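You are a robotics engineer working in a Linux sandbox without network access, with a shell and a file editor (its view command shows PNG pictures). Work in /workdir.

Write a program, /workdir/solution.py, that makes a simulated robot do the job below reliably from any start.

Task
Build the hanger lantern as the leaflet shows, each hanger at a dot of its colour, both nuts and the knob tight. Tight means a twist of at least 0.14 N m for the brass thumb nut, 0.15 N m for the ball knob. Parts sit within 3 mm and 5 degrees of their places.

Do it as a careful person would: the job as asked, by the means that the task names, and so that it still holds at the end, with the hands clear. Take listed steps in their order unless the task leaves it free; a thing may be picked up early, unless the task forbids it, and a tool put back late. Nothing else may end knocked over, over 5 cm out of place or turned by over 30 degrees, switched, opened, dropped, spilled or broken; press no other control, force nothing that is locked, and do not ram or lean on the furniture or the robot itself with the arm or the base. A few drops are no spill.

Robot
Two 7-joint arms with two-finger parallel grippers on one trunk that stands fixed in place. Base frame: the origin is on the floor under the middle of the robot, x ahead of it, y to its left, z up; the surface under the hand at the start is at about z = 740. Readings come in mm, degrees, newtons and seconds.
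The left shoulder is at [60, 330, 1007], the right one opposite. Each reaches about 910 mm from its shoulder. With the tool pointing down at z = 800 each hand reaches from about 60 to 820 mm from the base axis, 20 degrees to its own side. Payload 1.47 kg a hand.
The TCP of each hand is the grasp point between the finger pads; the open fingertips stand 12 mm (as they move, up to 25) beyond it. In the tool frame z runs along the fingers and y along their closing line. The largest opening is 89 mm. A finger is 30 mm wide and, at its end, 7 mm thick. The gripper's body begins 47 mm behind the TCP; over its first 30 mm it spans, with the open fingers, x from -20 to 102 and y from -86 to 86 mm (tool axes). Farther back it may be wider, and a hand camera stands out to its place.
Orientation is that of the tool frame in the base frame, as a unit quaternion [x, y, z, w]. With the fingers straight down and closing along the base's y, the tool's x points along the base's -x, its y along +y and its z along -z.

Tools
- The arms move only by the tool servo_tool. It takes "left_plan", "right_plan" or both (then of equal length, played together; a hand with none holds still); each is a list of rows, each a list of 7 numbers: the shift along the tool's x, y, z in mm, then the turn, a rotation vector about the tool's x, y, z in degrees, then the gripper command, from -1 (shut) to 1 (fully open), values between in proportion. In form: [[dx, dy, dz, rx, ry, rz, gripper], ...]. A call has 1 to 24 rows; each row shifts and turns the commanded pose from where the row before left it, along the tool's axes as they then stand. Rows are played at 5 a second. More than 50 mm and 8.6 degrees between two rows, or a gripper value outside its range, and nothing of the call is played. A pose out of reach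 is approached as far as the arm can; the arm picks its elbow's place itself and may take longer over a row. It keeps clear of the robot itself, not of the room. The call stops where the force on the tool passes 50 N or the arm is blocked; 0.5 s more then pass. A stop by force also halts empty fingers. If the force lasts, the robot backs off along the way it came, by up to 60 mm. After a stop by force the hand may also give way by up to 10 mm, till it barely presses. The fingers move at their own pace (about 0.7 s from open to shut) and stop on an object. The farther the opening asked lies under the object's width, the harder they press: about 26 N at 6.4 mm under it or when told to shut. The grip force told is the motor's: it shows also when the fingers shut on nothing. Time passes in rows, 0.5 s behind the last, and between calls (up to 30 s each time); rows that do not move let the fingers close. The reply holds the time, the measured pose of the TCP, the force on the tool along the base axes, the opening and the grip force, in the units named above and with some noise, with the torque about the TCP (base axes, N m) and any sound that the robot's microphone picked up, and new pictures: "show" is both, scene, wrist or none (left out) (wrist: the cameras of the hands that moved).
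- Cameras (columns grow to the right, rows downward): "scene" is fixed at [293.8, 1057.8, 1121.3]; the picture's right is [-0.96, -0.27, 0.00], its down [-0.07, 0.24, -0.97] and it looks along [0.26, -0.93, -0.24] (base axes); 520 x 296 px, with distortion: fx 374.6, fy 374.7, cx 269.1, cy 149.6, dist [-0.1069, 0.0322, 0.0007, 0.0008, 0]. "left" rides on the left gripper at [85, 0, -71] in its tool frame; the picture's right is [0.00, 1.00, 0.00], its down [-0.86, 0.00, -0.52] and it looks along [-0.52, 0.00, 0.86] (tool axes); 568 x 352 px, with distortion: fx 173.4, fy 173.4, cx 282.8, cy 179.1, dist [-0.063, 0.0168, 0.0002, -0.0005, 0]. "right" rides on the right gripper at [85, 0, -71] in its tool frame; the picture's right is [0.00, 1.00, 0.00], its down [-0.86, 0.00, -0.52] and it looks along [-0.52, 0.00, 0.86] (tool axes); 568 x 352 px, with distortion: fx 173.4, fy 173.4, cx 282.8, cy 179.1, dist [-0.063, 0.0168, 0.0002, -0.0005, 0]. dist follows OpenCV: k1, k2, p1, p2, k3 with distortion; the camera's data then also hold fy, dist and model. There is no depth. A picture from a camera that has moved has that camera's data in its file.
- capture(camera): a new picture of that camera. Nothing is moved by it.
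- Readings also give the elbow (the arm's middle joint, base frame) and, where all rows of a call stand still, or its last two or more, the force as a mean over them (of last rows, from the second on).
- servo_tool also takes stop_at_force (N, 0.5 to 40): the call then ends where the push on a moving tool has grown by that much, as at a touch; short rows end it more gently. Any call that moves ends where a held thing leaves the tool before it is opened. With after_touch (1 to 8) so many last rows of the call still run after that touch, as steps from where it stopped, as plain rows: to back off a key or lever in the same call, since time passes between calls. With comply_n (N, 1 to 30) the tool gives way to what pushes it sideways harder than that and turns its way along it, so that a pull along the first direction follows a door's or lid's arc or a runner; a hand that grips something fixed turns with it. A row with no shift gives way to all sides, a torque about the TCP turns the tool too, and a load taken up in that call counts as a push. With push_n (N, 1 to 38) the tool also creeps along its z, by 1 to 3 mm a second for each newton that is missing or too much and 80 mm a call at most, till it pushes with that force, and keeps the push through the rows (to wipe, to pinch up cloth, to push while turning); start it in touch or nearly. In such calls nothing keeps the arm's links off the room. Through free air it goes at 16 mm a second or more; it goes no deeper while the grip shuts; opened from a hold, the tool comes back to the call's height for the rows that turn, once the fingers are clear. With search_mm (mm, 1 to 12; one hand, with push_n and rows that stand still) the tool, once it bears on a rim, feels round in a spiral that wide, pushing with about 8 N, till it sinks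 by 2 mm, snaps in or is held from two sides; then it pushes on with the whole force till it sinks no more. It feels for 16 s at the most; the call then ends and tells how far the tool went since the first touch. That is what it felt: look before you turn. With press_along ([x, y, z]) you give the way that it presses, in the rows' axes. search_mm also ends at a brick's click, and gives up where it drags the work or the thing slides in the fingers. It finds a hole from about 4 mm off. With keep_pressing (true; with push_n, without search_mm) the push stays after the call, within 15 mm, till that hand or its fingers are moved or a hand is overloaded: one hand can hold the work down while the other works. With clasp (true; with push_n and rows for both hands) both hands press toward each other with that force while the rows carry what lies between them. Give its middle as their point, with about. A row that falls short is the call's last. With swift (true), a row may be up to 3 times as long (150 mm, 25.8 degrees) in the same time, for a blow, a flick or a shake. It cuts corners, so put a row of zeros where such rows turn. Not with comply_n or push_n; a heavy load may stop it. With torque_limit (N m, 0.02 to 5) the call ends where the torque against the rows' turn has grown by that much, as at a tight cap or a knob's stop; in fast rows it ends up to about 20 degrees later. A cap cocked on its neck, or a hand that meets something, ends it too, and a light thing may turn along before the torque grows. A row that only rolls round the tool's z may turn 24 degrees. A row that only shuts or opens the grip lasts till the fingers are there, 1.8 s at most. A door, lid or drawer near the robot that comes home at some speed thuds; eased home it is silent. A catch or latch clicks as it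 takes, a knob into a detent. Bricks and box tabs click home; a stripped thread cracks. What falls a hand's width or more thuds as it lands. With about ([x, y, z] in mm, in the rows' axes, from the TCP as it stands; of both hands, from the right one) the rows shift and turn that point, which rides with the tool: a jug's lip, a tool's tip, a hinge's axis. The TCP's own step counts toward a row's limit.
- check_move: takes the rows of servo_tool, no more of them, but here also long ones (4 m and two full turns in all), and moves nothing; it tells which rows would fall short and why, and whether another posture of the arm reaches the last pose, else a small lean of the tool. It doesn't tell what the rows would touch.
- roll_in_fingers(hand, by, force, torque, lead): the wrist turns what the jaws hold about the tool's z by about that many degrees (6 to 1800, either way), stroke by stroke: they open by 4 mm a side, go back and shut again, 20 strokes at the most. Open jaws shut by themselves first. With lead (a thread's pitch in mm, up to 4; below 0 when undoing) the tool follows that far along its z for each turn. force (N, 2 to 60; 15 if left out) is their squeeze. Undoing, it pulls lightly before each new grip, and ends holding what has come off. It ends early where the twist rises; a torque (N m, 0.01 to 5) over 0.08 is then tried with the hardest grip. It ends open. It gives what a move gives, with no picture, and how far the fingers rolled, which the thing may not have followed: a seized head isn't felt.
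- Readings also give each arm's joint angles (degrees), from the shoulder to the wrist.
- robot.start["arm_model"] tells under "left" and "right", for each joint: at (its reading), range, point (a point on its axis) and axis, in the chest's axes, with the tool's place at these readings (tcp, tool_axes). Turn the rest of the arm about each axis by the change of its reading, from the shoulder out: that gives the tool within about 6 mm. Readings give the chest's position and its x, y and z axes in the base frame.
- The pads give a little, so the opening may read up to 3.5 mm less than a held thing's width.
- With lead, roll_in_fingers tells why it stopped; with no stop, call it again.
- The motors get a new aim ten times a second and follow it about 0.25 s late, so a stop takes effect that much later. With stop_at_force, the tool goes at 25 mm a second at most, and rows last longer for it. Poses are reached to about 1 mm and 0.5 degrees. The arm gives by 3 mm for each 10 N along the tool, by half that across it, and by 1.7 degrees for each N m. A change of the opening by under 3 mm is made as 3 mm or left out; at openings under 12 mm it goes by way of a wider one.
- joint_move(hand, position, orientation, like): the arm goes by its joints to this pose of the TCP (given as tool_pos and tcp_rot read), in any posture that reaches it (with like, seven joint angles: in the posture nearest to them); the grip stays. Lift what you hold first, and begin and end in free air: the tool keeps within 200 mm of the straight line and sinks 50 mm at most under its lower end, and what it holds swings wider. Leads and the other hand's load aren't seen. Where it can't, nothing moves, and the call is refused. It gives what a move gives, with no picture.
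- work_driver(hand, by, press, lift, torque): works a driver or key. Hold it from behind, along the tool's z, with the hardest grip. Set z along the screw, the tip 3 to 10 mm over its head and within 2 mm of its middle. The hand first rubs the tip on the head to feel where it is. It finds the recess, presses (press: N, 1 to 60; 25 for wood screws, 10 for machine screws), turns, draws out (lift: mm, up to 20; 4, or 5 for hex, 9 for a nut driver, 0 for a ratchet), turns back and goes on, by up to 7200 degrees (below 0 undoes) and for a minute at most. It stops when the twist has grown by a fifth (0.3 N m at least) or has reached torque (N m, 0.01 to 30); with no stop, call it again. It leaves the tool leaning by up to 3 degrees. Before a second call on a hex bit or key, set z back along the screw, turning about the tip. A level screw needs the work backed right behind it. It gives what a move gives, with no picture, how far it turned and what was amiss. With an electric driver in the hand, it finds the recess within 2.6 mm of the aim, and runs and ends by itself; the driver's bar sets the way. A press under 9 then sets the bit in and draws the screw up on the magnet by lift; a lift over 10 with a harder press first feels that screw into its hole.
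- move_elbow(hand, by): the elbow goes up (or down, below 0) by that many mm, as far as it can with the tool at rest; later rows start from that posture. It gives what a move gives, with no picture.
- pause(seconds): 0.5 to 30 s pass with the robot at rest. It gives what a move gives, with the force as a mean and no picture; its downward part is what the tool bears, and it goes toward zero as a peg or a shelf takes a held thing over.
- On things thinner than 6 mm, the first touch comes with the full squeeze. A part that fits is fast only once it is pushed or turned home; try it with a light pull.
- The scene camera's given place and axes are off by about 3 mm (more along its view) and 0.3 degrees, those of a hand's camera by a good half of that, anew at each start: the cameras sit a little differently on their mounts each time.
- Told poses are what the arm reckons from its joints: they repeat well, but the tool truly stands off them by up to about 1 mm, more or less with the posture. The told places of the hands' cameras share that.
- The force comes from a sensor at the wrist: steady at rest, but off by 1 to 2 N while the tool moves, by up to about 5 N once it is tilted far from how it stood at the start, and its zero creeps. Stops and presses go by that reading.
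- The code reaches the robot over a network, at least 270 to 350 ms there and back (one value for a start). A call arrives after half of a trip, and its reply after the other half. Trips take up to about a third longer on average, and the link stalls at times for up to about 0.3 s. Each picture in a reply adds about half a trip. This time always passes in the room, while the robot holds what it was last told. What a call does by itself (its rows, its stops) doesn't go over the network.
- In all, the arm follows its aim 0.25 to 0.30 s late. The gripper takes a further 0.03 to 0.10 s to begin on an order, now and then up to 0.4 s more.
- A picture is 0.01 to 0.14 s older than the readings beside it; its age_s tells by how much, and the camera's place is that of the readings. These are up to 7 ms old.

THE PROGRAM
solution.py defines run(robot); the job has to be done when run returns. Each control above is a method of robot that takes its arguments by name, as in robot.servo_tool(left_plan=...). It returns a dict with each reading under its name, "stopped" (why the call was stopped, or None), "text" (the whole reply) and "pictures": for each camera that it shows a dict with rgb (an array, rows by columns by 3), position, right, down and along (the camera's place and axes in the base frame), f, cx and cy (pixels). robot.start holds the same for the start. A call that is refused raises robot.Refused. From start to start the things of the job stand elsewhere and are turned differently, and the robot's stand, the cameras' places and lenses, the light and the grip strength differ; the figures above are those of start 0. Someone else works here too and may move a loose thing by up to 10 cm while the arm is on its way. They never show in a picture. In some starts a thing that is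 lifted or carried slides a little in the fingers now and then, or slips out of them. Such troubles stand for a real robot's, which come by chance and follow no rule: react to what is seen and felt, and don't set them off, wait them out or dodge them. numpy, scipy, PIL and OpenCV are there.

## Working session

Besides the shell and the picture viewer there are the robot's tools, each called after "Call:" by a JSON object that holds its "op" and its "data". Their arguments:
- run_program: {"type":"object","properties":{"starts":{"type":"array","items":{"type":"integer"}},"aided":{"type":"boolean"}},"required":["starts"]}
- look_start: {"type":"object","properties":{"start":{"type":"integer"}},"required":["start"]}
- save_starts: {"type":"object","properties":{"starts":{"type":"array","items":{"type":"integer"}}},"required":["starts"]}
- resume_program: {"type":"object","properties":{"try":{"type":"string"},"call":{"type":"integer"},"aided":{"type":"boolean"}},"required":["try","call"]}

Start 0 reads:
t: 0.0
left_tool_pos: [453.5, 88.4, 1044.4]
left_tcp_rot: [-0.002, 1.0, -0.001, -0.001]
left_force: [0.0, 0.0, 0.0]
left_torque: [0.0, 0.0, 0.0]
left_finger_gap: 88.7
left_finger_force: 0.1
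left_joint angles: [29.2, -3.4, 2.2, 108.0, 0.3, 75.5, -148.5]
left_elbow: [89.9, 311.1, 1302.8]
right_tool_pos: [388.1, -252.8, 1058.3]
right_tcp_rot: [0.0, 1.0, 0.001, 0.001]
right_force: [0.0, 0.0, 0.0]
right_torque: [0.0, 0.0, 0.0]
right_finger_gap: 88.7
right_finger_force: 0.1
right_joint angles: [63.8, -37.4, -36.9, 127.2, -21.5, 84.5, -144.9]
right_elbow: [24.9, -474.0, 1265.1]
chest position: [-0.1, -0.1, 1007.0]
chest axes: [[1.0, 0.0004, 0.0], [-0.0004, 1.0, 0.0], [0.0, 0.0, 1.0]]
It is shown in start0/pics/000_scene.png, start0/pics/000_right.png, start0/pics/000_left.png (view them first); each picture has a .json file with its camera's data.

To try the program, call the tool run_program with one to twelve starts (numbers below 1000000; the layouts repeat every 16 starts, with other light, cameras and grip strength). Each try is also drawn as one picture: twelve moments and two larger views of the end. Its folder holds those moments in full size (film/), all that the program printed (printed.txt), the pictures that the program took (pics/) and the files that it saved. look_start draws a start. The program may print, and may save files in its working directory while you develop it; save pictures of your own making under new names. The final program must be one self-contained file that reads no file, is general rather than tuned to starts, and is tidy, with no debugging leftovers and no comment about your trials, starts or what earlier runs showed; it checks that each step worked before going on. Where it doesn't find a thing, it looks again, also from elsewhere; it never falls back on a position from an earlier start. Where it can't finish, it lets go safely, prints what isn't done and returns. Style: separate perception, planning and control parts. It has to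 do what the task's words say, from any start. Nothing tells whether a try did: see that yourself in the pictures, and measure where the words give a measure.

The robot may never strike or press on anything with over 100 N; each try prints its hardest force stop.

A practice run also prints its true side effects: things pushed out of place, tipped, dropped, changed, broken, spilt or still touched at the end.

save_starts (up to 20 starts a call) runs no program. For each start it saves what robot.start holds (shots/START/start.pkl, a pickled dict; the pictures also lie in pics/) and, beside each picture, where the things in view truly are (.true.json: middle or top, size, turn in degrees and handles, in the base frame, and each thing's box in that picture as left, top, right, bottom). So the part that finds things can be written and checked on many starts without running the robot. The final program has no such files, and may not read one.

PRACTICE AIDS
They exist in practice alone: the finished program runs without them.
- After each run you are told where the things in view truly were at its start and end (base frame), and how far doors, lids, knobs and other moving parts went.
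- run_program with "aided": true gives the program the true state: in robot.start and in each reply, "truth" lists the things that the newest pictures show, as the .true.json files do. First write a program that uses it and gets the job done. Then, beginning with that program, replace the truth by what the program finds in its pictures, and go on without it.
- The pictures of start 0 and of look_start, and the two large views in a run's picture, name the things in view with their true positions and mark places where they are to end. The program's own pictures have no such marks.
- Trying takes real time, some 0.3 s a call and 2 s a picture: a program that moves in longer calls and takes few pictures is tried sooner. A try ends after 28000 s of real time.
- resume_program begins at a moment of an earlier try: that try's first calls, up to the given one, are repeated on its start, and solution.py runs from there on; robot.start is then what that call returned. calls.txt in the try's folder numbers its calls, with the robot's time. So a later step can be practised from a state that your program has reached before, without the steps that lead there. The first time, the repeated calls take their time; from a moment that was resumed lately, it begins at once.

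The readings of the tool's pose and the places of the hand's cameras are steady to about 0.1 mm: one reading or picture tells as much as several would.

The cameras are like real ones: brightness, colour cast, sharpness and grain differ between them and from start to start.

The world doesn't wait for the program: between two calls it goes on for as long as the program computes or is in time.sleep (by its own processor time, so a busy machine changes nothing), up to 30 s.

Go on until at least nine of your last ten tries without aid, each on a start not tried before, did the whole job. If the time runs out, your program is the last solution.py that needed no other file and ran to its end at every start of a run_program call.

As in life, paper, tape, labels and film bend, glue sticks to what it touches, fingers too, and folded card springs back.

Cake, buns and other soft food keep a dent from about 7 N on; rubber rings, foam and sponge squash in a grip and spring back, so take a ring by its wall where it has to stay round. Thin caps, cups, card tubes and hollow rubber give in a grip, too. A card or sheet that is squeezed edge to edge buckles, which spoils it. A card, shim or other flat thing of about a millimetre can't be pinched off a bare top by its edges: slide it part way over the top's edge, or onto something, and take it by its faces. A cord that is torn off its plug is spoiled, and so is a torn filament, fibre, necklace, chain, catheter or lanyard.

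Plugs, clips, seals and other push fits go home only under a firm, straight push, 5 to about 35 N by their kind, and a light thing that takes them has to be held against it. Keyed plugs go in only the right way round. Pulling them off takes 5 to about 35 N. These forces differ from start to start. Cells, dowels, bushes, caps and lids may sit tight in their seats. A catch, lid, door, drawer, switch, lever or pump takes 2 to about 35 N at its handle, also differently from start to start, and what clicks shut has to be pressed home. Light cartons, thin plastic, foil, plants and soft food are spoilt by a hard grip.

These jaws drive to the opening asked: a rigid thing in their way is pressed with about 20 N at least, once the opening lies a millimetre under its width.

```bash
cd /workdir; ls -laR . | head -50; cat start0/pics/*.json; nproc; free -g; python3 -V; python3 -c "import cv2, scipy, numpy; print(cv2.__version__, scipy.__version__, numpy.__version__)"
```

```text
.:
total 16
drwxr-xr-x  4 agent agent 4096 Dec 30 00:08 .
drwxr-xr-x 22 root  root  4096 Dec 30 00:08 ..
drwxr-xr-x  2 agent agent 4096 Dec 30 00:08 pics
drwxr-xr-x  3 agent agent 4096 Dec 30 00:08 start0

./pics:
total 8
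drwxr-xr-x 2 agent agent 4096 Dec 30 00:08 .
drwxr-xr-x 4 agent agent 4096 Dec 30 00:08 ..

./start0:
total 12
drwxr-xr-x 3 agent agent 4096 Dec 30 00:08 .
drwxr-xr-x 4 agent agent 4096 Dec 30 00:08 ..
drwxr-xr-x 2 agent agent 4096 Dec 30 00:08 pics

./start0/pics:
total 912
drwxr-xr-x 2 agent agent   4096 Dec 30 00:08 .
drwxr-xr-x 3 agent agent   4096 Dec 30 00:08 ..
-rw-r--r-- 1 agent agent    269 Jan  1  1970 000_left.json
-rw-r--r-- 1 agent agent 329655 Jan  1  1970 000_left.png
-rw-r--r-- 1 agent agent    272 Jan  1  1970 000_right.json
-rw-r--r-- 1 agent agent 343139 Jan  1  1970 000_right.png
-rw-r--r-- 1 agent agent    274 Jan  1  1970 000_scene.json
-rw-r--r-- 1 agent agent 236020 Jan  1  1970 000_scene.png
{"position": [368.7, 88.1, 1115.1], "right": [-0.0037, 1.0, -0.0019], "down": [0.856, 0.0041, 0.5169], "along": [0.5169, 0.0003, -0.856], "f": 173.4, "cx": 282.8, "cy": 179.1, "fy": 173.4, "dist": [-0.063, 0.0168, 0.0002, -0.0005, 0], "model": "radial", "age_s": 0.041}{"position": [303.2, -252.8, 1128.1], "right": [-0.0011, 1.0, 0.0006], "down": [0.8543, 0.0007, 0.5198], "along": [0.5198, 0.0011, -0.8543], "f": 173.4, "cx": 282.8, "cy": 179.1, "fy": 173.4, "dist": [-0.063, 0.0168, 0.0002, -0.0005, 0], "model": "radial", "age_s": 0.039}{"position": [293.8, 1057.8, 1121.3], "right": [-0.964, -0.2658, 0.0], "down": [-0.065, 0.2357, -0.9696], "along": [0.2577, -0.9348, -0.2445], "f": 374.6, "cx": 269.1, "cy": 149.6, "fy": 374.7, "dist": [-0.1069, 0.0322, 0.0007, 0.0008, 0], "model": "radial", "age_s": 0.039}2
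               total        used        free      shared  buff/cache   available
Mem:               3           0           3           0           0           3
Swap:              0           0           0
Python 3.13.15
4.12.0 1.16.1 2.3.5
```

View /workdir/start0/pics/000_scene.png

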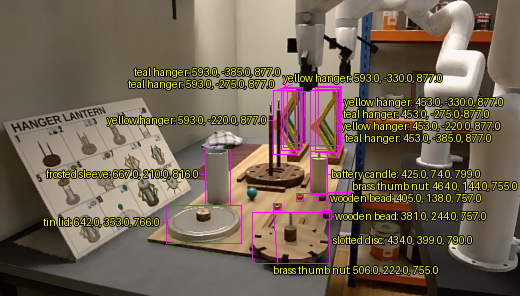

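View /workdir/start0/pics/000_right.png

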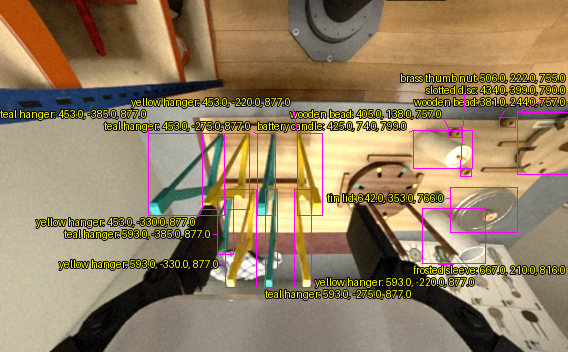

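View /workdir/start0/pics/000_left.png

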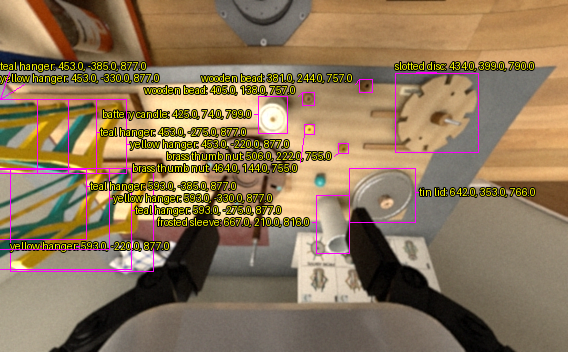

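Call:
{"op": "save_starts", "data": {"starts": [0,1,2,3,4,5,6,7,8,9,10,11,12,13,14,15]}}

```text
shots/0: start.pkl, pics/000_scene.true.json, pics/000_right.true.json, pics/000_left.true.json
shots/1: start.pkl, pics/000_scene.true.json, pics/000_right.true.json, pics/000_left.true.json
shots/2: start.pkl, pics/000_scene.true.json, pics/000_right.true.json, pics/000_left.true.json
shots/3: start.pkl, pics/000_scene.true.json, pics/000_right.true.json, pics/000_left.true.json
shots/4: start.pkl, pics/000_scene.true.json, pics/000_right.true.json, pics/000_left.true.json
shots/5: start.pkl, pics/000_scene.true.json, pics/000_right.true.json, pics/000_left.true.json
shots/6: start.pkl, pics/000_scene.true.json, pics/000_right.true.json, pics/000_left.true.json
shots/7: start.pkl, pics/000_scene.true.json, pics/000_right.true.json, pics/000_left.true.json
shots/8: start.pkl, pics/000_scene.true.json, pics/000_right.true.json, pics/000_left.true.json
shots/9: start.pkl, pics/000_scene.true.json, pics/000_right.true.json, pics/000_left.true.json
shots/10: start.pkl, pics/000_scene.true.json, pics/000_right.true.json, pics/000_left.true.json
shots/11: start.pkl, pics/000_scene.true.json, pics/000_right.true.json, pics/000_left.true.json
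shots/12: start.pkl, pics/000_scene.true.json, pics/000_right.true.json, pics/000_left.true.json
shots/13: start.pkl, pics/000_scene.true.json, pics/000_right.true.json, pics/000_left.true.json
shots/14: start.pkl, pics/000_scene.true.json, pics/000_right.true.json, pics/000_left.true.json
shots/15: start.pkl, pics/000_scene.true.json, pics/000_right.true.json, pics/000_left.true.json
```

Call:
{"op": "look_start", "data": {"start": 1}}

```text
t: 0.0
left_tool_pos: [379.2, 97.3, 1088.5]
left_tcp_rot: [-0.001, 1.0, 0.0, 0.0]
left_force: [0.0, 0.0, 0.0]
left_torque: [0.0, 0.0, 0.0]
left_finger_gap: 89.0
left_finger_force: 0.1
left_joint angles: [39.3, -16.0, -2.7, 113.5, -0.7, 82.5, -143.2]
left_elbow: [37.9, 350.8, 1303.0]
right_tool_pos: [384.4, -258.0, 1094.4]
right_tcp_rot: [0.0, 1.0, 0.0, 0.0]
right_force: [0.0, 0.0, 0.0]
right_torque: [0.0, 0.0, 0.0]
right_finger_gap: 89.0
right_finger_force: 0.2
right_joint angles: [70.1, -40.1, -38.5, 121.1, -23.6, 92.0, -142.1]
right_elbow: [36.8, -489.1, 1258.1]
chest position: [-0.2, -0.0, 1007.1]
chest axes: [[1.0, 0.0004, 0.0], [-0.0004, 1.0, 0.0], [0.0, 0.0, 1.0]]
pictures: runs/002_start1/pics/000_scene.png, runs/002_start1/pics/000_right.png, runs/002_start1/pics/000_left.png
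```

```bash
cd /workdir; ls shots/0 shots/0/pics; cat shots/0/pics/000_scene.true.json; echo; python3 -c "
import pickle
s=pickle.load(open('shots/0/start.pkl','rb'))
for k,v in s.items():
    if k=='pictures':
        for c,p in v.items(): print(c,{a:(b if a!='rgb' else b.shape) for a,b in p.items()})
    else: print(k,':',v)
"
```

```text
shots/0:
pics
start.pkl

shots/0/pics:
000_left.json
000_left.png
000_left.true.json
000_right.json
000_right.png
000_right.true.json
000_scene.json
000_scene.png
000_scene.true.json
{"time_s": 0.0, "things": [{"name": "battery candle", "centre": [425.0, 74.0, 799.0], "size": [45.0, 45.0, 100.0], "yaw": -23.0, "tilt": 0, "foot_top_z": [749.0, 849.0], "box": [310, 151, 327, 194]}, {"name": "frosted sleeve", "centre": [667.0, 210.0, 816.0], "size": [58.0, 58.0, 135.0], "yaw": -90.0, "tilt": 0, "foot_top_z": [749.0, 884.0], "box": [205, 149, 230, 205]}, {"name": "wooden bead", "centre": [405.0, 138.0, 757.0], "size": [21.0, 21.0, 16.0], "yaw": 82.0, "tilt": 0, "foot_top_z": [749.0, 765.0], "box": [318, 193, 326, 201]}, {"name": "wooden bead", "centre": [381.0, 244.0, 757.0], "size": [21.0, 21.0, 16.0], "yaw": -171.0, "tilt": 0, "foot_top_z": [749.0, 765.0], "box": [322, 210, 331, 219]}, {"name": "slotted disc", "centre": [434.0, 399.0, 790.0], "size": [152.0, 152.0, 66.0], "yaw": -18.0, "tilt": 0, "foot_top_z": [757.0, 823.0], "box": [252, 212, 329, 263]}, {"name": "yellow hanger", "centre": [453.0, -220.0, 877.0], "size": [92.0, 10.0, 250.0], "yaw": 0.0, "tilt": 1, "foot_top_z": [751.0, 1003.0], "box": [310, 90, 337, 157]}, {"name": "teal hanger", "centre": [453.0, -275.0, 877.0], "size": [92.0, 10.0, 250.0], "yaw": 0.0, "tilt": 1, "foot_top_z": [751.0, 1003.0], "box": [315, 89, 339, 152]}, {"name": "yellow hanger", "centre": [453.0,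 -330.0, 877.0], "size": [92.0, 10.0, 250.0], "yaw": 0.0, "tilt": 1, "foot_top_z": [751.0, 1003.0], "box": [315, 87, 340, 149]}, {"name": "teal hanger", "centre": [453.0, -385.0, 877.0], "size": [92.0, 10.0, 250.0], "yaw": 0.0, "tilt": 1, "foot_top_z": [751.0, 1003.0], "box": [318, 86, 341, 145]}, {"name": "yellow hanger", "centre": [593.0, -220.0, 877.0], "size": [92.0, 10.0, 250.0], "yaw": 0.0, "tilt": 1, "foot_top_z": [751.0, 1003.0], "box": [273, 90, 297, 154]}, {"name": "teal hanger", "centre": [593.0, -275.0, 877.0], "size": [92.0, 10.0, 250.0], "yaw": 0.0, "tilt": 1, "foot_top_z": [751.0, 1003.0], "box": [281, 88, 300, 150]}, {"name": "yellow hanger", "centre": [593.0, -330.0, 877.0], "size": [92.0, 10.0, 250.0], "yaw": 0.0, "tilt": 1, "foot_top_z": [751.0, 1003.0], "box": [283, 87, 302, 147]}, {"name": "teal hanger", "centre": [593.0, -385.0, 877.0], "size": [92.0, 10.0, 250.0], "yaw": 0.0, "tilt": 1, "foot_top_z": [751.0, 1003.0], "box": [287, 91, 305, 143]}, {"name": "tin lid", "centre": [642.0, 353.0, 766.0], "size": [167.0, 167.0, 34.0], "yaw": -90.0, "tilt": 0, "foot_top_z": [749.0, 783.0], "box": [166, 205, 241, 243]}, {"name": "brass thumb nut", "centre": [506.0, 222.0, 755.0], "size": [20.0, 20.0, 12.0], "yaw": 137.0, "tilt": 0, "foot_top_z": [749.0, 761.0], "box": [273, 203, 281, 210]}, {"name": "brass thumb nut", "centre": [464.0, 144.0, 755.0], "size": [20.0, 20.0, 12.0], "yaw": -61.0, "tilt": 0, "foot_top_z": [749.0, 761.0], "box": [296, 193, 303, 201]}]}
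stopped : None
text : t: 0.0
left_tool_pos: [453.5, 88.4, 1044.4]
left_tcp_rot: [-0.002, 1.0, -0.001, -0.001]
left_force: [0.0, 0.0, 0.0]
left_torque: [0.0, 0.0, 0.0]
left_finger_gap: 88.7
left_finger_force: 0.1
left_joint angles: [29.2, -3.4, 2.2, 108.0, 0.3, 75.5, -148.5]
left_elbow: [89.9, 311.1, 1302.8]
right_tool_pos: [388.1, -252.8, 1058.3]
right_tcp_rot: [0.0, 1.0, 0.001, 0.001]
right_force: [0.0, 0.0, 0.0]
right_torque: [0.0, 0.0, 0.0]
right_finger_gap: 88.7
right_finger_force: 0.1
right_joint angles: [63.8, -37.4, -36.9, 127.2, -21.5, 84.5, -144.9]
right_elbow: [24.9, -474.0, 1265.1]
chest position: [-0.1, -0.1, 1007.0]
chest axes: [[1.0, 0.0004, 0.0], [-0.0004, 1.0, 0.0], [0.0, 0.0, 1.0]]
t : 0.0
left_tool_pos : [453.5, 88.4, 1044.4]
left_tcp_rot : [-0.002, 1.0, -0.001, -0.001]
left_force : [0.0, 0.0, 0.0]
left_torque : [0.0, 0.0, 0.0]
left_finger_gap : 88.7
left_finger_force : 0.1
left_joint angles : [29.2, -3.4, 2.2, 108.0, 0.3, 75.5, -148.5]
left_elbow : [89.9, 311.1, 1302.8]
right_tool_pos : [388.1, -252.8, 1058.3]
right_tcp_rot : [0.0, 1.0, 0.001, 0.001]
right_force : [0.0, 0.0, 0.0]
right_torque : [0.0, 0.0, 0.0]
right_finger_gap : 88.7
right_finger_force : 0.1
right_joint angles : [63.8, -37.4, -36.9, 127.2, -21.5, 84.5, -144.9]
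right_elbow : [24.9, -474.0, 1265.1]
chest position : [-0.1, -0.1, 1007.0]
chest axes : [[1.0, 0.0004, 0.0], [-0.0004, 1.0, 0.0], [0.0, 0.0, 1.0]]
scene {'position': array([ 293.8, 1057.8, 1121.3]), 'right': array([-0.964 , -0.2658,  0.    ]), 'down': array([-0.065 ,  0.2357, -0.9696]), 'along': array([ 0.2577, -0.9348, -0.2445]), 'f': 374.6, 'cx': 269.1, 'cy': 149.6, 'fy': 374.7, 'dist': array([-0.1069,  0.0322,  0.0007,  0.0008,  0.    ]), 'model': 'radial', 'age_s': 0.039, 'rgb': (296, 520, 3)}
right {'position': array([ 303.2, -252.8, 1128.1]), 'right': array([-1.1e-03,  1.0e+00,  6.0e-04]), 'down': array([8.543e-01, 7.000e-04, 5.198e-01]), 'along': array([ 0.5198,  0.0011, -0.8543]), 'f': 173.4, 'cx': 282.8, 'cy': 179.1, 'fy': 173.4, 'dist': array([-0.063 ,  0.0168,  0.0002, -0.0005,  0.    ]), 'model': 'radial', 'age_s': 0.039, 'rgb': (352, 568, 3)}
left {'position': array([ 368.7,   88.1, 1115.1]), 'right': array([-0.0037,  1.    , -0.0019]), 'down': array([0.856 , 0.0041, 0.5169]), 'along': array([ 5.169e-01,  3.000e-04, -8.560e-01]), 'f': 173.4, 'cx': 282.8, 'cy': 179.1, 'fy': 173.4, 'dist': array([-0.063 ,  0.0168,  0.0002, -0.0005,  0.    ]), 'model': 'radial', 'age_s': 0.041, 'rgb': (352, 568, 3)}
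arm_model : {'left': {'at': [29.21, -3.37, 2.2, 107.96, 0.26, 75.47, -148.49], 'range': [[-175.0, 175.0], [-116.0, 118.0], [-175.0, 175.0], [-3.0, 181.0], [-175.0, 175.0], [-95.0, 178.0], [-175.0, 175.0]], 'point': [[60.0, 330.0, 0.0], [60.0, 330.0, 0.0], [45.0, 338.4, 292.5], [89.7, 311.1, 295.6], [389.2, 128.2, 284.3], [389.2, 128.2, 284.3], [453.9, 88.5, 187.2]], 'axis': [[0.0, 0.0, -1.0], [0.488, 0.8728, 0.0], [0.0513, -0.0287, -0.9983], [0.5212, 0.8534, 0.0023], [-0.8262, 0.5039, 0.2519], [0.5202, 0.8541, -0.0022], [0.0021, 0.0013, 1.0]], 'slides': [False, False, False, False, False, False, False], 'tcp': [453.6, 88.3, 37.4], 'tool_axes': [[-1.0, -0.0029, 0.0021], [-0.0029, 1.0, -0.0013], [-0.0021, -0.0013, -1.0]]}, 'right': {'at': [63.84, -37.41, -36.95, 127.21, -21.52, 84.54, -144.91], 'range': [[-175.0, 175.0], [-116.0, 118.0], [-175.0, 175.0], [-3.0, 181.0], [-175.0, 175.0], [-95.0, 178.0], [-175.0, 175.0]], 'point': [[60.0, -330.0, 0.0], [60.0, -330.0, 0.0], [-18.5, -489.8, 232.7], [24.5, -473.8, 258.2], [325.4, -297.1, 297.9], [325.4, -297.1, 297.9], [387.7, -253.3, 201.1]], 'axis': [[0.0, 0.0, 1.0], [-0.8976, 0.4408, 0.0], [-0.2678, -0.5454, 0.7943], [-0.5069, 0.7808, 0.3652], [0.8146, 0.5725, -0.0935], [-0.575, 0.8181, 0.0], [0.0012, 0.0009, -1.0]], 'slides': [False, False, False, False, False, False, False], 'tcp': [387.9, -253.2, 51.3], 'tool_axes': [[-1.0, -0.0003, -0.0012], [-0.0003, 1.0, 0.0009], [0.0012, 0.0009, -1.0]]}}
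```

```bash
cd /workdir; mkdir -p v; python3 -c "
import cv2
for c in ['scene','left','right']:
    im=cv2.imread(f'shots/0/pics/000_{c}.png')
    cv2.imwrite(f'v/s0_{c}.png',cv2.resize(im,None,fx=3,fy=3,interpolation=cv2.INTER_CUBIC))
"
```

```text
(no output)
```

View /workdir/v/s0_scene.png

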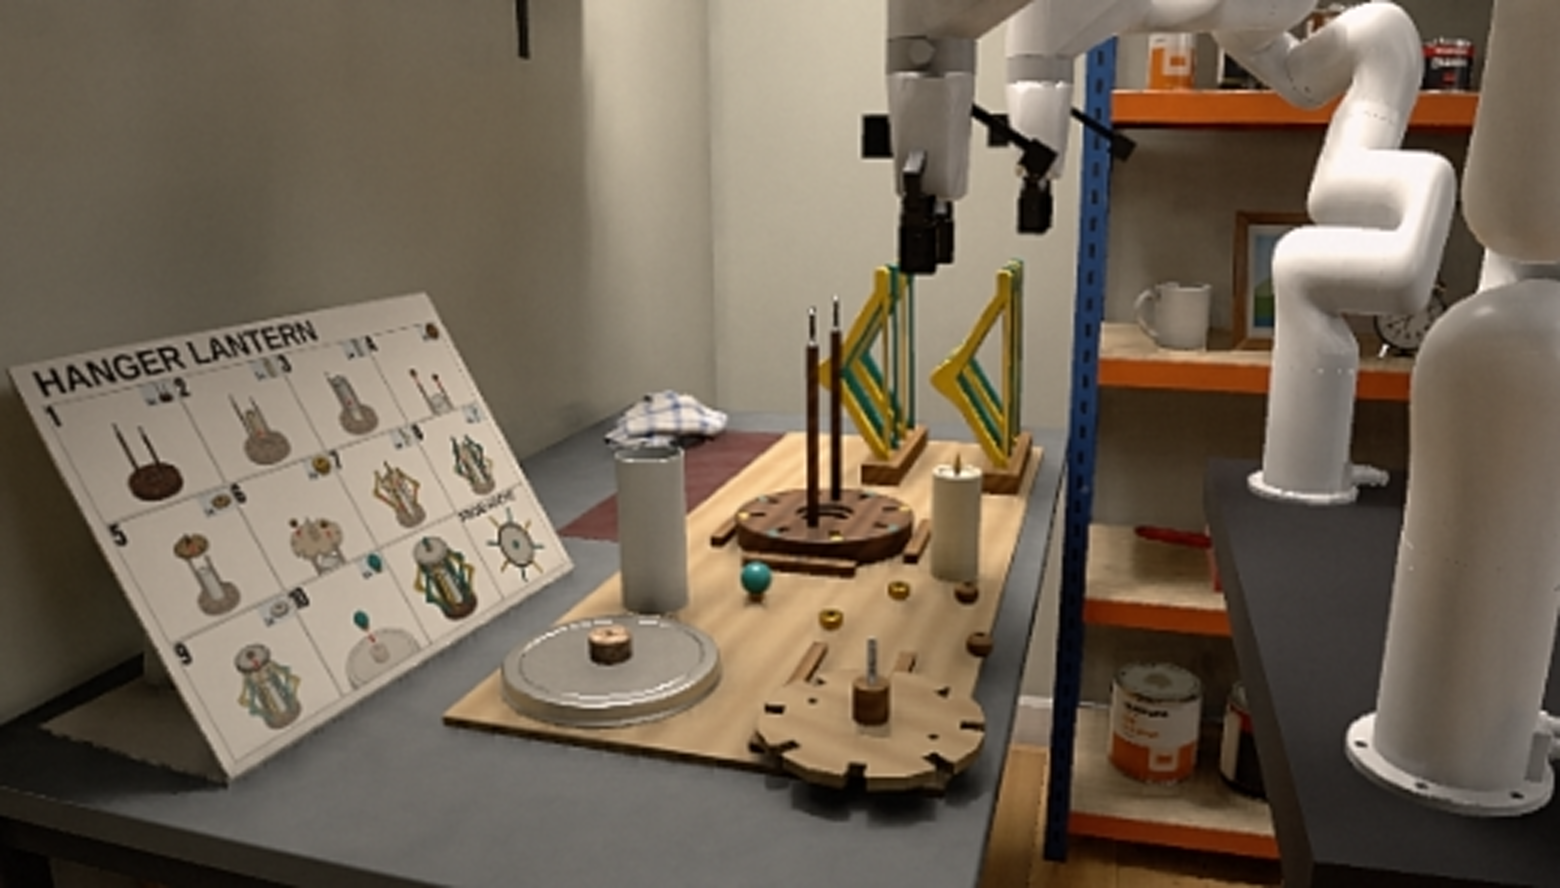

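View /workdir/v/s0_left.png

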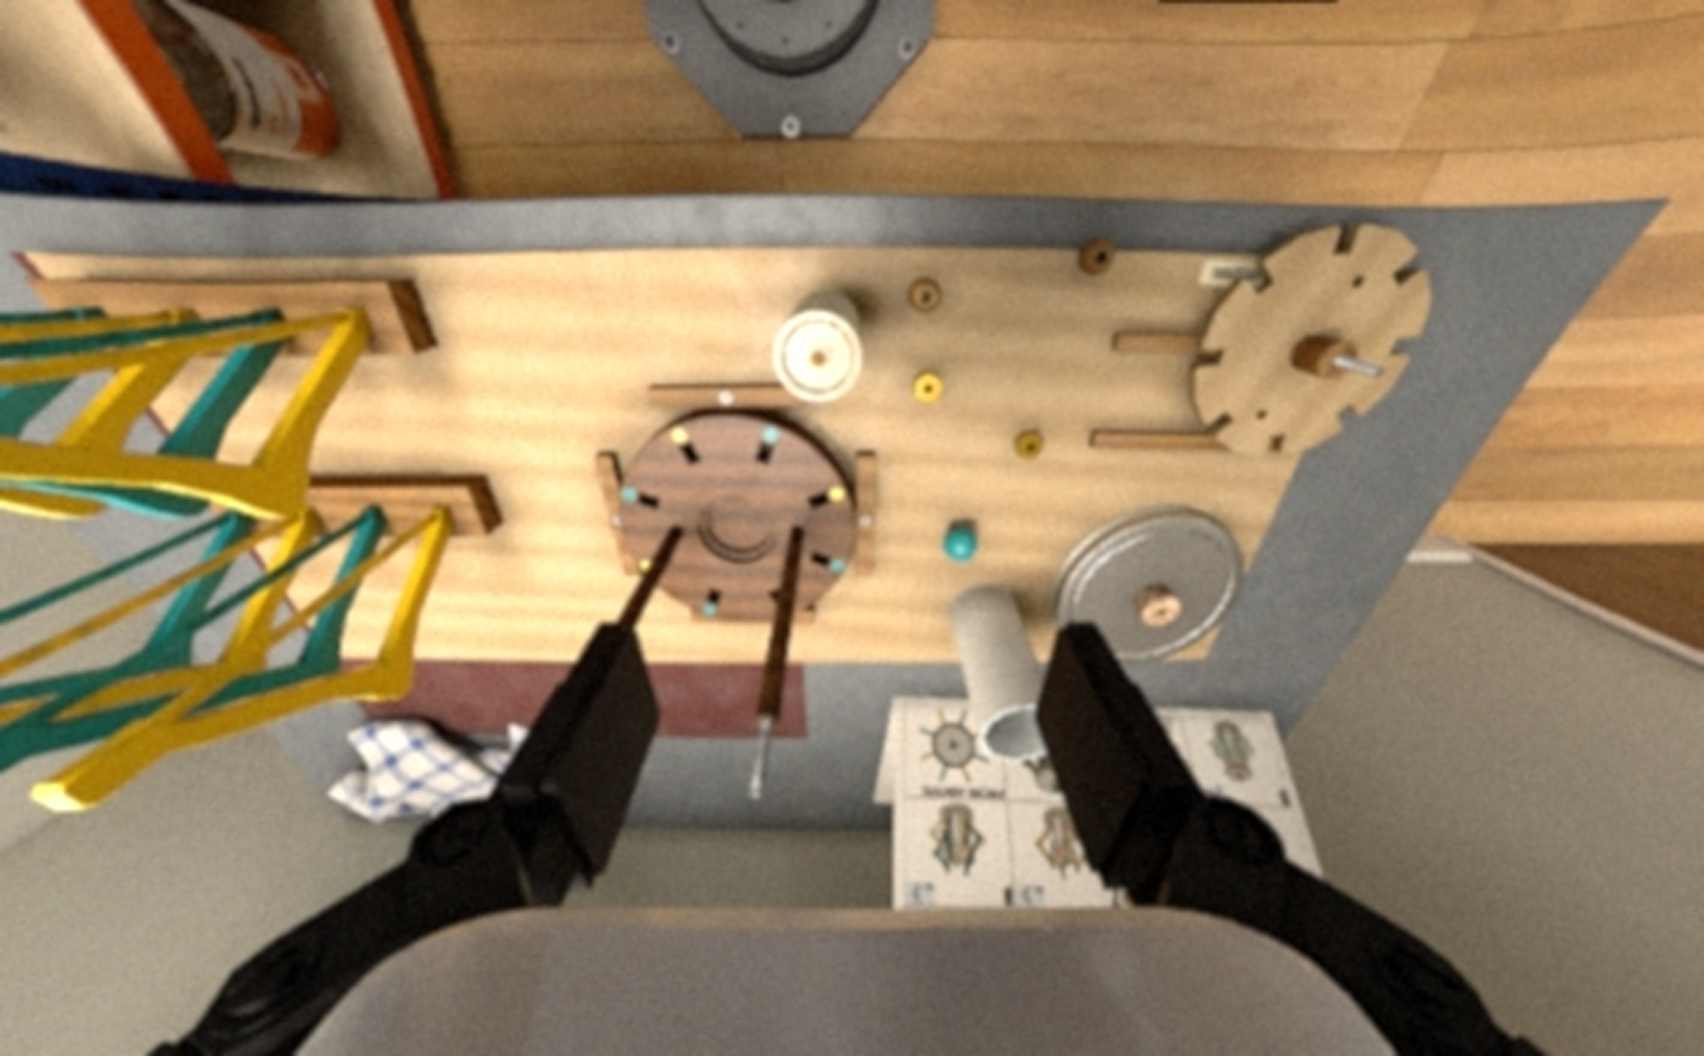

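View /workdir/v/s0_right.png

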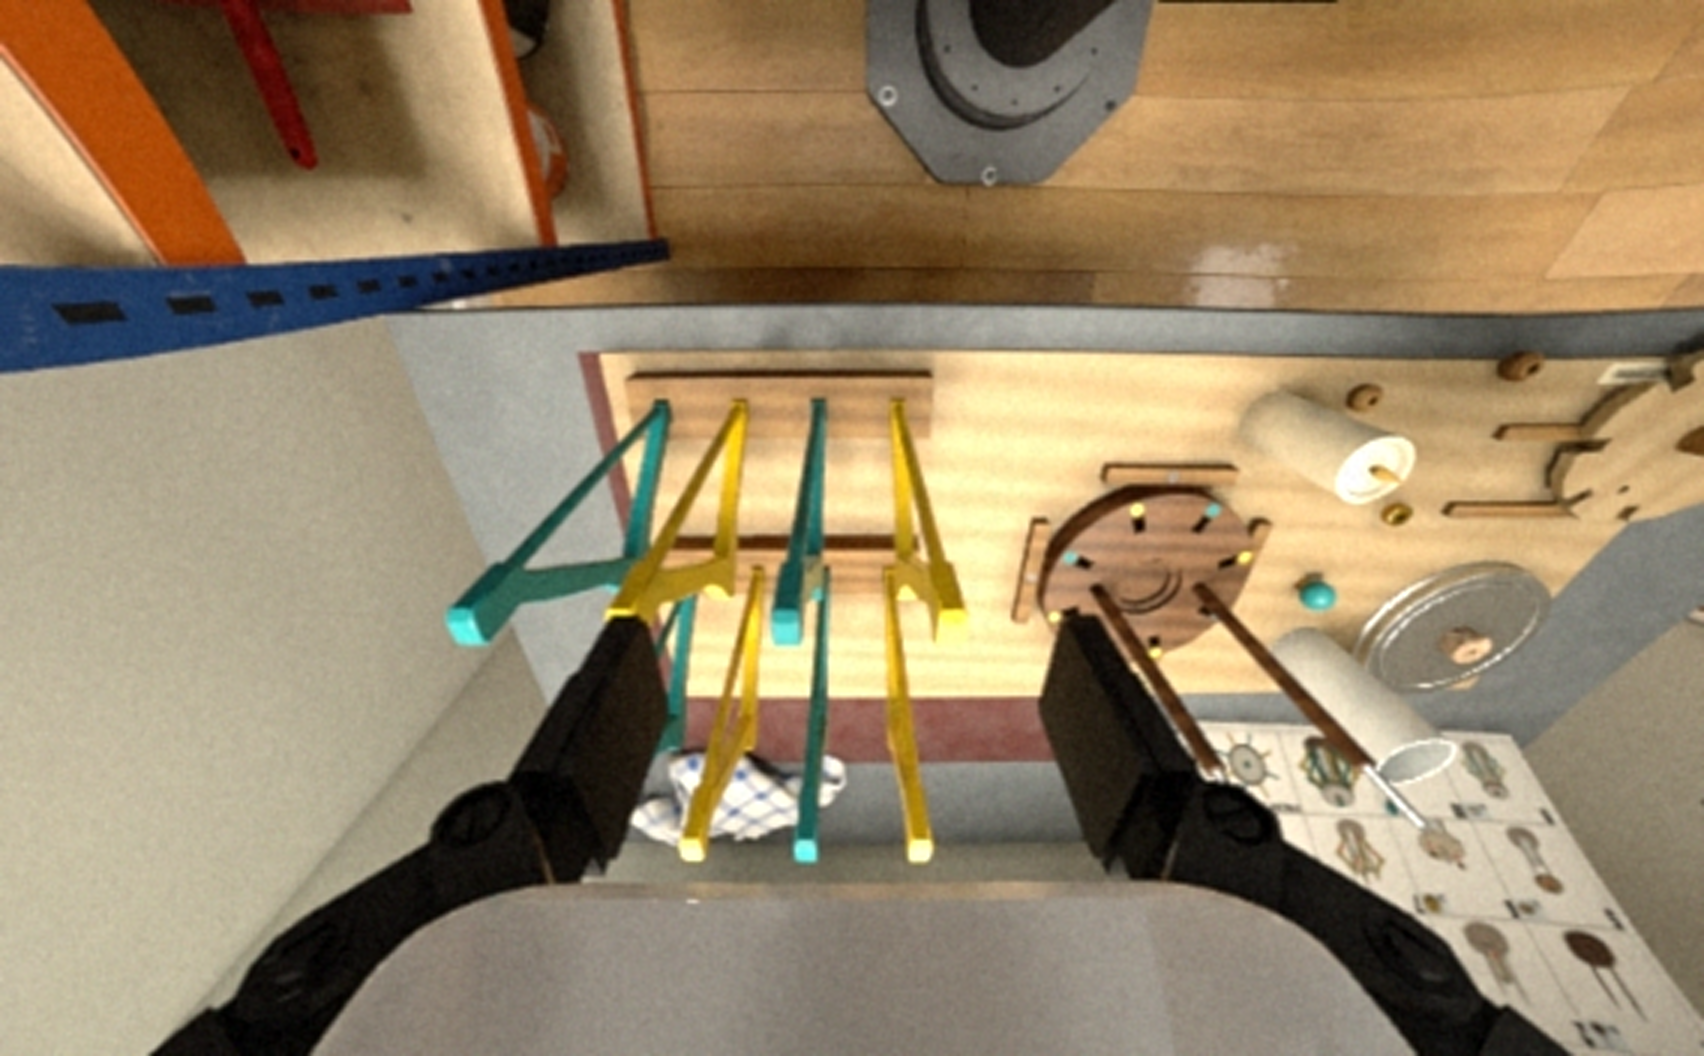

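```bash
cd /workdir; python3 -c "
import cv2, numpy as np, json
for c,n in [('scene',4),('left',4),('right',4)]:
    ims=[cv2.imread(f'shots/{i}/pics/000_{c}.png') for i in range(16)]
    rows=[np.hstack(ims[r*4:r*4+4]) for r in range(4)]
    cv2.imwrite(f'v/all_{c}.png',np.vstack(rows))
for i in range(16):
    seen={}
    for c in ['scene','left','right']:
        for t in json.load(open(f'shots/{i}/pics/000_{c}.true.json'))['things']:
            seen[(t['name'],tuple(t['centre']))]=t
    print(i, ' | '.join(f\"{k[0].split()[-1] if 'hanger' not in k[0] else k[0][0]} {int(k[1][0])},{int(k[1][1])},{int(k[1][2])} y{int(t['yaw'])}\" for k,t in sorted(seen.items())))
    print('   sizes', sorted(set((k[0].split()[-1],tuple(t['size'])) for k,t in seen.items())) if i<3 else '')
"
```

```text
0 candle 425,74,799 y-23 | nut 464,144,755 y-61 | nut 506,222,755 y137 | sleeve 667,210,816 y-90 | disc 434,399,790 y-18 | t 453,-385,877 y0 | t 453,-275,877 y0 | t 593,-385,877 y0 | t 593,-275,877 y0 | lid 642,353,766 y-90 | bead 381,244,757 y-171 | bead 405,138,757 y82 | y 453,-330,877 y0 | y 453,-220,877 y0 | y 593,-330,877 y0 | y 593,-220,877 y0
   sizes [('bead', (21.0, 21.0, 16.0)), ('candle', (45.0, 45.0, 100.0)), ('disc', (152.0, 152.0, 66.0)), ('hanger', (92.0, 10.0, 250.0)), ('lid', (167.0, 167.0, 34.0)), ('nut', (20.0, 20.0, 12.0)), ('sleeve', (58.0, 58.0, 135.0))]
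1 candle 340,73,799 y90 | nut 420,160,755 y-176 | nut 502,230,755 y-90 | sleeve 617,210,816 y-90 | disc 417,353,790 y-90 | t 403,-385,877 y0 | t 403,-275,877 y0 | t 543,-385,877 y0 | t 543,-275,877 y0 | lid 592,353,766 y-90 | bead 357,169,757 y-78 | bead 477,164,757 y107 | y 403,-330,877 y0 | y 403,-220,877 y0 | y 543,-330,877 y0 | y 543,-220,877 y0
   sizes [('bead', (21.0, 21.0, 16.0)), ('candle', (45.0, 45.0, 100.0)), ('disc', (152.0, 152.0, 66.0)), ('hanger', (92.0, 10.0, 250.0)), ('lid', (167.0, 167.0, 34.0)), ('nut', (20.0, 20.0, 12.0)), ('sleeve', (58.0, 58.0, 135.0))]
2 candle 439,295,799 y-178 | nut 542,185,755 y-79 | nut 583,306,755 y113 | sleeve 707,233,816 y88 | disc 488,476,790 y-153 | t 503,-335,877 y0 | t 503,-225,877 y0 | t 643,-335,877 y0 | t 643,-225,877 y0 | lid 715,396,766 y178 | bead 437,164,757 y-97 | bead 489,195,757 y-24 | y 503,-280,877 y0 | y 503,-170,877 y0 | y 643,-280,877 y0 | y 643,-170,877 y0
   sizes [('bead', (21.0, 21.0, 16.0)), ('candle', (45.0, 45.0, 100.0)), ('disc', (152.0, 152.0, 66.0)), ('hanger', (92.0, 10.0, 250.0)), ('lid', (167.0, 167.0, 34.0)), ('nut', (20.0, 20.0, 12.0)), ('sleeve', (58.0, 58.0, 135.0))]
3 candle 433,162,799 y88 | nut 500,241,755 y-166 | nut 552,175,755 y-90 | sleeve 682,208,816 y-11 | disc 437,391,790 y-141 | t 453,-385,877 y0 | t 453,-275,877 y0 | t 593,-385,877 y0 | t 593,-275,877 y0 | lid 642,353,766 y-90 | bead 380,246,757 y83 | bead 427,98,757 y-170 | y 453,-330,877 y0 | y 453,-220,877 y0 | y 593,-330,877 y0 | y 593,-220,877 y0
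   sizes 
4 candle 518,336,799 y83 | nut 564,254,755 y-76 | nut 638,314,755 y170 | sleeve 820,299,816 y79 | disc 567,453,790 y-90 | t 553,-285,877 y0 | t 553,-175,877 y0 | t 693,-285,877 y0 | t 693,-175,877 y0 | lid 742,453,766 y-90 | bead 502,199,757 y101 | bead 571,351,757 y-70 | y 553,-230,877 y0 | y 553,-120,877 y0 | y 693,-230,877 y0 | y 693,-120,877 y0
   sizes 
5 candle 455,201,799 y-87 | nut 465,310,755 y-26 | nut 495,261,755 y74 | sleeve 701,256,816 y-81 | disc 421,444,789 y155 | t 453,-335,877 y0 | t 453,-225,877 y0 | t 593,-335,877 y0 | t 593,-225,877 y0 | lid 642,403,766 y-90 | bead 359,284,750 y91 | bead 451,124,757 y96 | y 453,-280,877 y0 | y 453,-170,877 y0 | y 593,-280,877 y0 | y 593,-170,877 y0
   sizes 
6 candle 515,142,799 y-136 | nut 583,193,755 y-160 | nut 609,75,755 y177 | sleeve 767,160,816 y-90 | disc 546,316,790 y-90 | t 553,-435,877 y0 | t 553,-325,877 y0 | t 693,-435,877 y0 | t 693,-325,877 y0 | lid 742,303,766 y-90 | bead 505,58,757 y160 | bead 852,120,750 y-94 | y 553,-380,877 y0 | y 553,-270,877 y0 | y 693,-380,877 y0 | y 693,-270,877 y0
   sizes 
7 candle 401,221,799 y81 | nut 530,352,755 y6 | nut 552,275,755 y-90 | sleeve 667,310,816 y-90 | disc 467,453,790 y-90 | t 453,-285,877 y0 | t 453,-175,877 y0 | t 593,-285,877 y0 | t 593,-175,877 y0 | lid 642,453,766 y-90 | bead 444,295,757 y-121 | bead 449,157,757 y114 | y 453,-230,877 y0 | y 453,-120,877 y0 | y 593,-230,877 y0 | y 593,-120,877 y0
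   sizes 
8 candle 419,196,799 y118 | nut 552,330,755 y-90 | nut 575,271,755 y-63 | sleeve 667,310,816 y-90 | disc 467,453,790 y-90 | t 453,-285,877 y0 | t 453,-175,877 y0 | t 593,-285,877 y0 | t 593,-175,877 y0 | lid 642,453,766 y-90 | bead 359,284,750 y-89 | bead 456,317,757 y129 | y 453,-230,877 y0 | y 453,-120,877 y0 | y 593,-230,877 y0 | y 593,-120,877 y0
   sizes 
9 candle 427,223,799 y-177 | nut 476,230,755 y-156 | nut 480,175,755 y54 | sleeve 722,271,816 y89 | disc 459,452,790 y-89 | t 453,-335,877 y0 | t 453,-225,877 y0 | t 593,-335,877 y0 | t 593,-225,877 y0 | lid 642,403,766 y-90 | bead 383,157,757 y-34 | bead 631,273,757 y99 | y 453,-280,877 y0 | y 453,-170,877 y0 | y 593,-280,877 y0 | y 593,-170,877 y0
   sizes 
10 candle 394,144,799 y-47 | nut 490,192,755 y-98 | nut 562,115,755 y77 | sleeve 678,147,816 y88 | disc 433,326,790 y-124 | t 453,-435,877 y0 | t 453,-325,877 y0 | t 593,-435,877 y0 | t 593,-325,877 y0 | lid 665,331,766 y89 | bead 425,35,757 y104 | bead 491,95,757 y29 | y 453,-380,877 y0 | y 453,-270,877 y0 | y 593,-380,877 y0 | y 593,-270,877 y0
   sizes 
11 candle 527,310,799 y-90 | nut 590,337,755 y-65 | nut 652,275,755 y-90 | sleeve 767,310,816 y-90 | disc 519,494,789 y-39 | t 553,-285,877 y0 | t 553,-175,877 y0 | t 693,-285,877 y0 | t 693,-175,877 y0 | lid 742,453,766 y-90 | bead 479,186,757 y28 | bead 535,254,757 y-66 | y 553,-230,877 y0 | y 553,-120,877 y0 | y 693,-230,877 y0 | y 693,-120,877 y0
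   sizes 
12 candle 435,151,799 y1 | nut 537,177,755 y-125 | nut 616,229,755 y-109 | sleeve 717,260,816 y-90 | disc 517,403,790 y-90 | t 503,-335,877 y0 | t 503,-225,877 y0 | t 643,-335,877 y0 | t 643,-225,877 y0 | lid 705,437,766 y169 | bead 595,296,757 y-62 | bead 636,288,757 y-28 | y 503,-280,877 y0 | y 503,-170,877 y0 | y 643,-280,877 y0 | y 643,-170,877 y0
   sizes 
13 candle 526,277,799 y-134 | nut 587,220,755 y-72 | nut 652,330,755 y-90 | sleeve 767,310,816 y-90 | disc 535,543,789 y117 | t 553,-285,877 y0 | t 553,-175,877 y0 | t 693,-285,877 y0 | t 693,-175,877 y0 | lid 742,453,766 y-90 | bead 606,345,757 y-175 | bead 629,272,757 y4 | y 553,-230,877 y0 | y 553,-120,877 y0 | y 693,-230,877 y0 | y 693,-120,877 y0
   sizes 
14 candle 400,256,799 y-139 | nut 517,291,755 y-1 | nut 552,275,755 y-90 | sleeve 667,310,816 y-90 | disc 449,487,790 y76 | t 453,-285,877 y0 | t 453,-175,877 y0 | t 593,-285,877 y0 | t 593,-175,877 y0 | lid 642,453,766 y-90 | bead 413,361,757 y107 | bead 439,173,757 y-84 | y 453,-230,877 y0 | y 453,-120,877 y0 | y 593,-230,877 y0 | y 593,-120,877 y0
   sizes 
15 candle 423,5,799 y89 | nut 507,142,755 y57 | nut 552,125,755 y-90 | sleeve 671,142,816 y-78 | disc 435,351,790 y-6 | t 453,-435,877 y0 | t 453,-325,877 y0 | t 593,-435,877 y0 | t 593,-325,877 y0 | lid 642,303,766 y-90 | bead 432,169,757 y-169 | bead 452,114,757 y-158 | y 453,-380,877 y0 | y 453,-270,877 y0 | y 593,-380,877 y0 | y 593,-270,877 y0
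   sizes 
```

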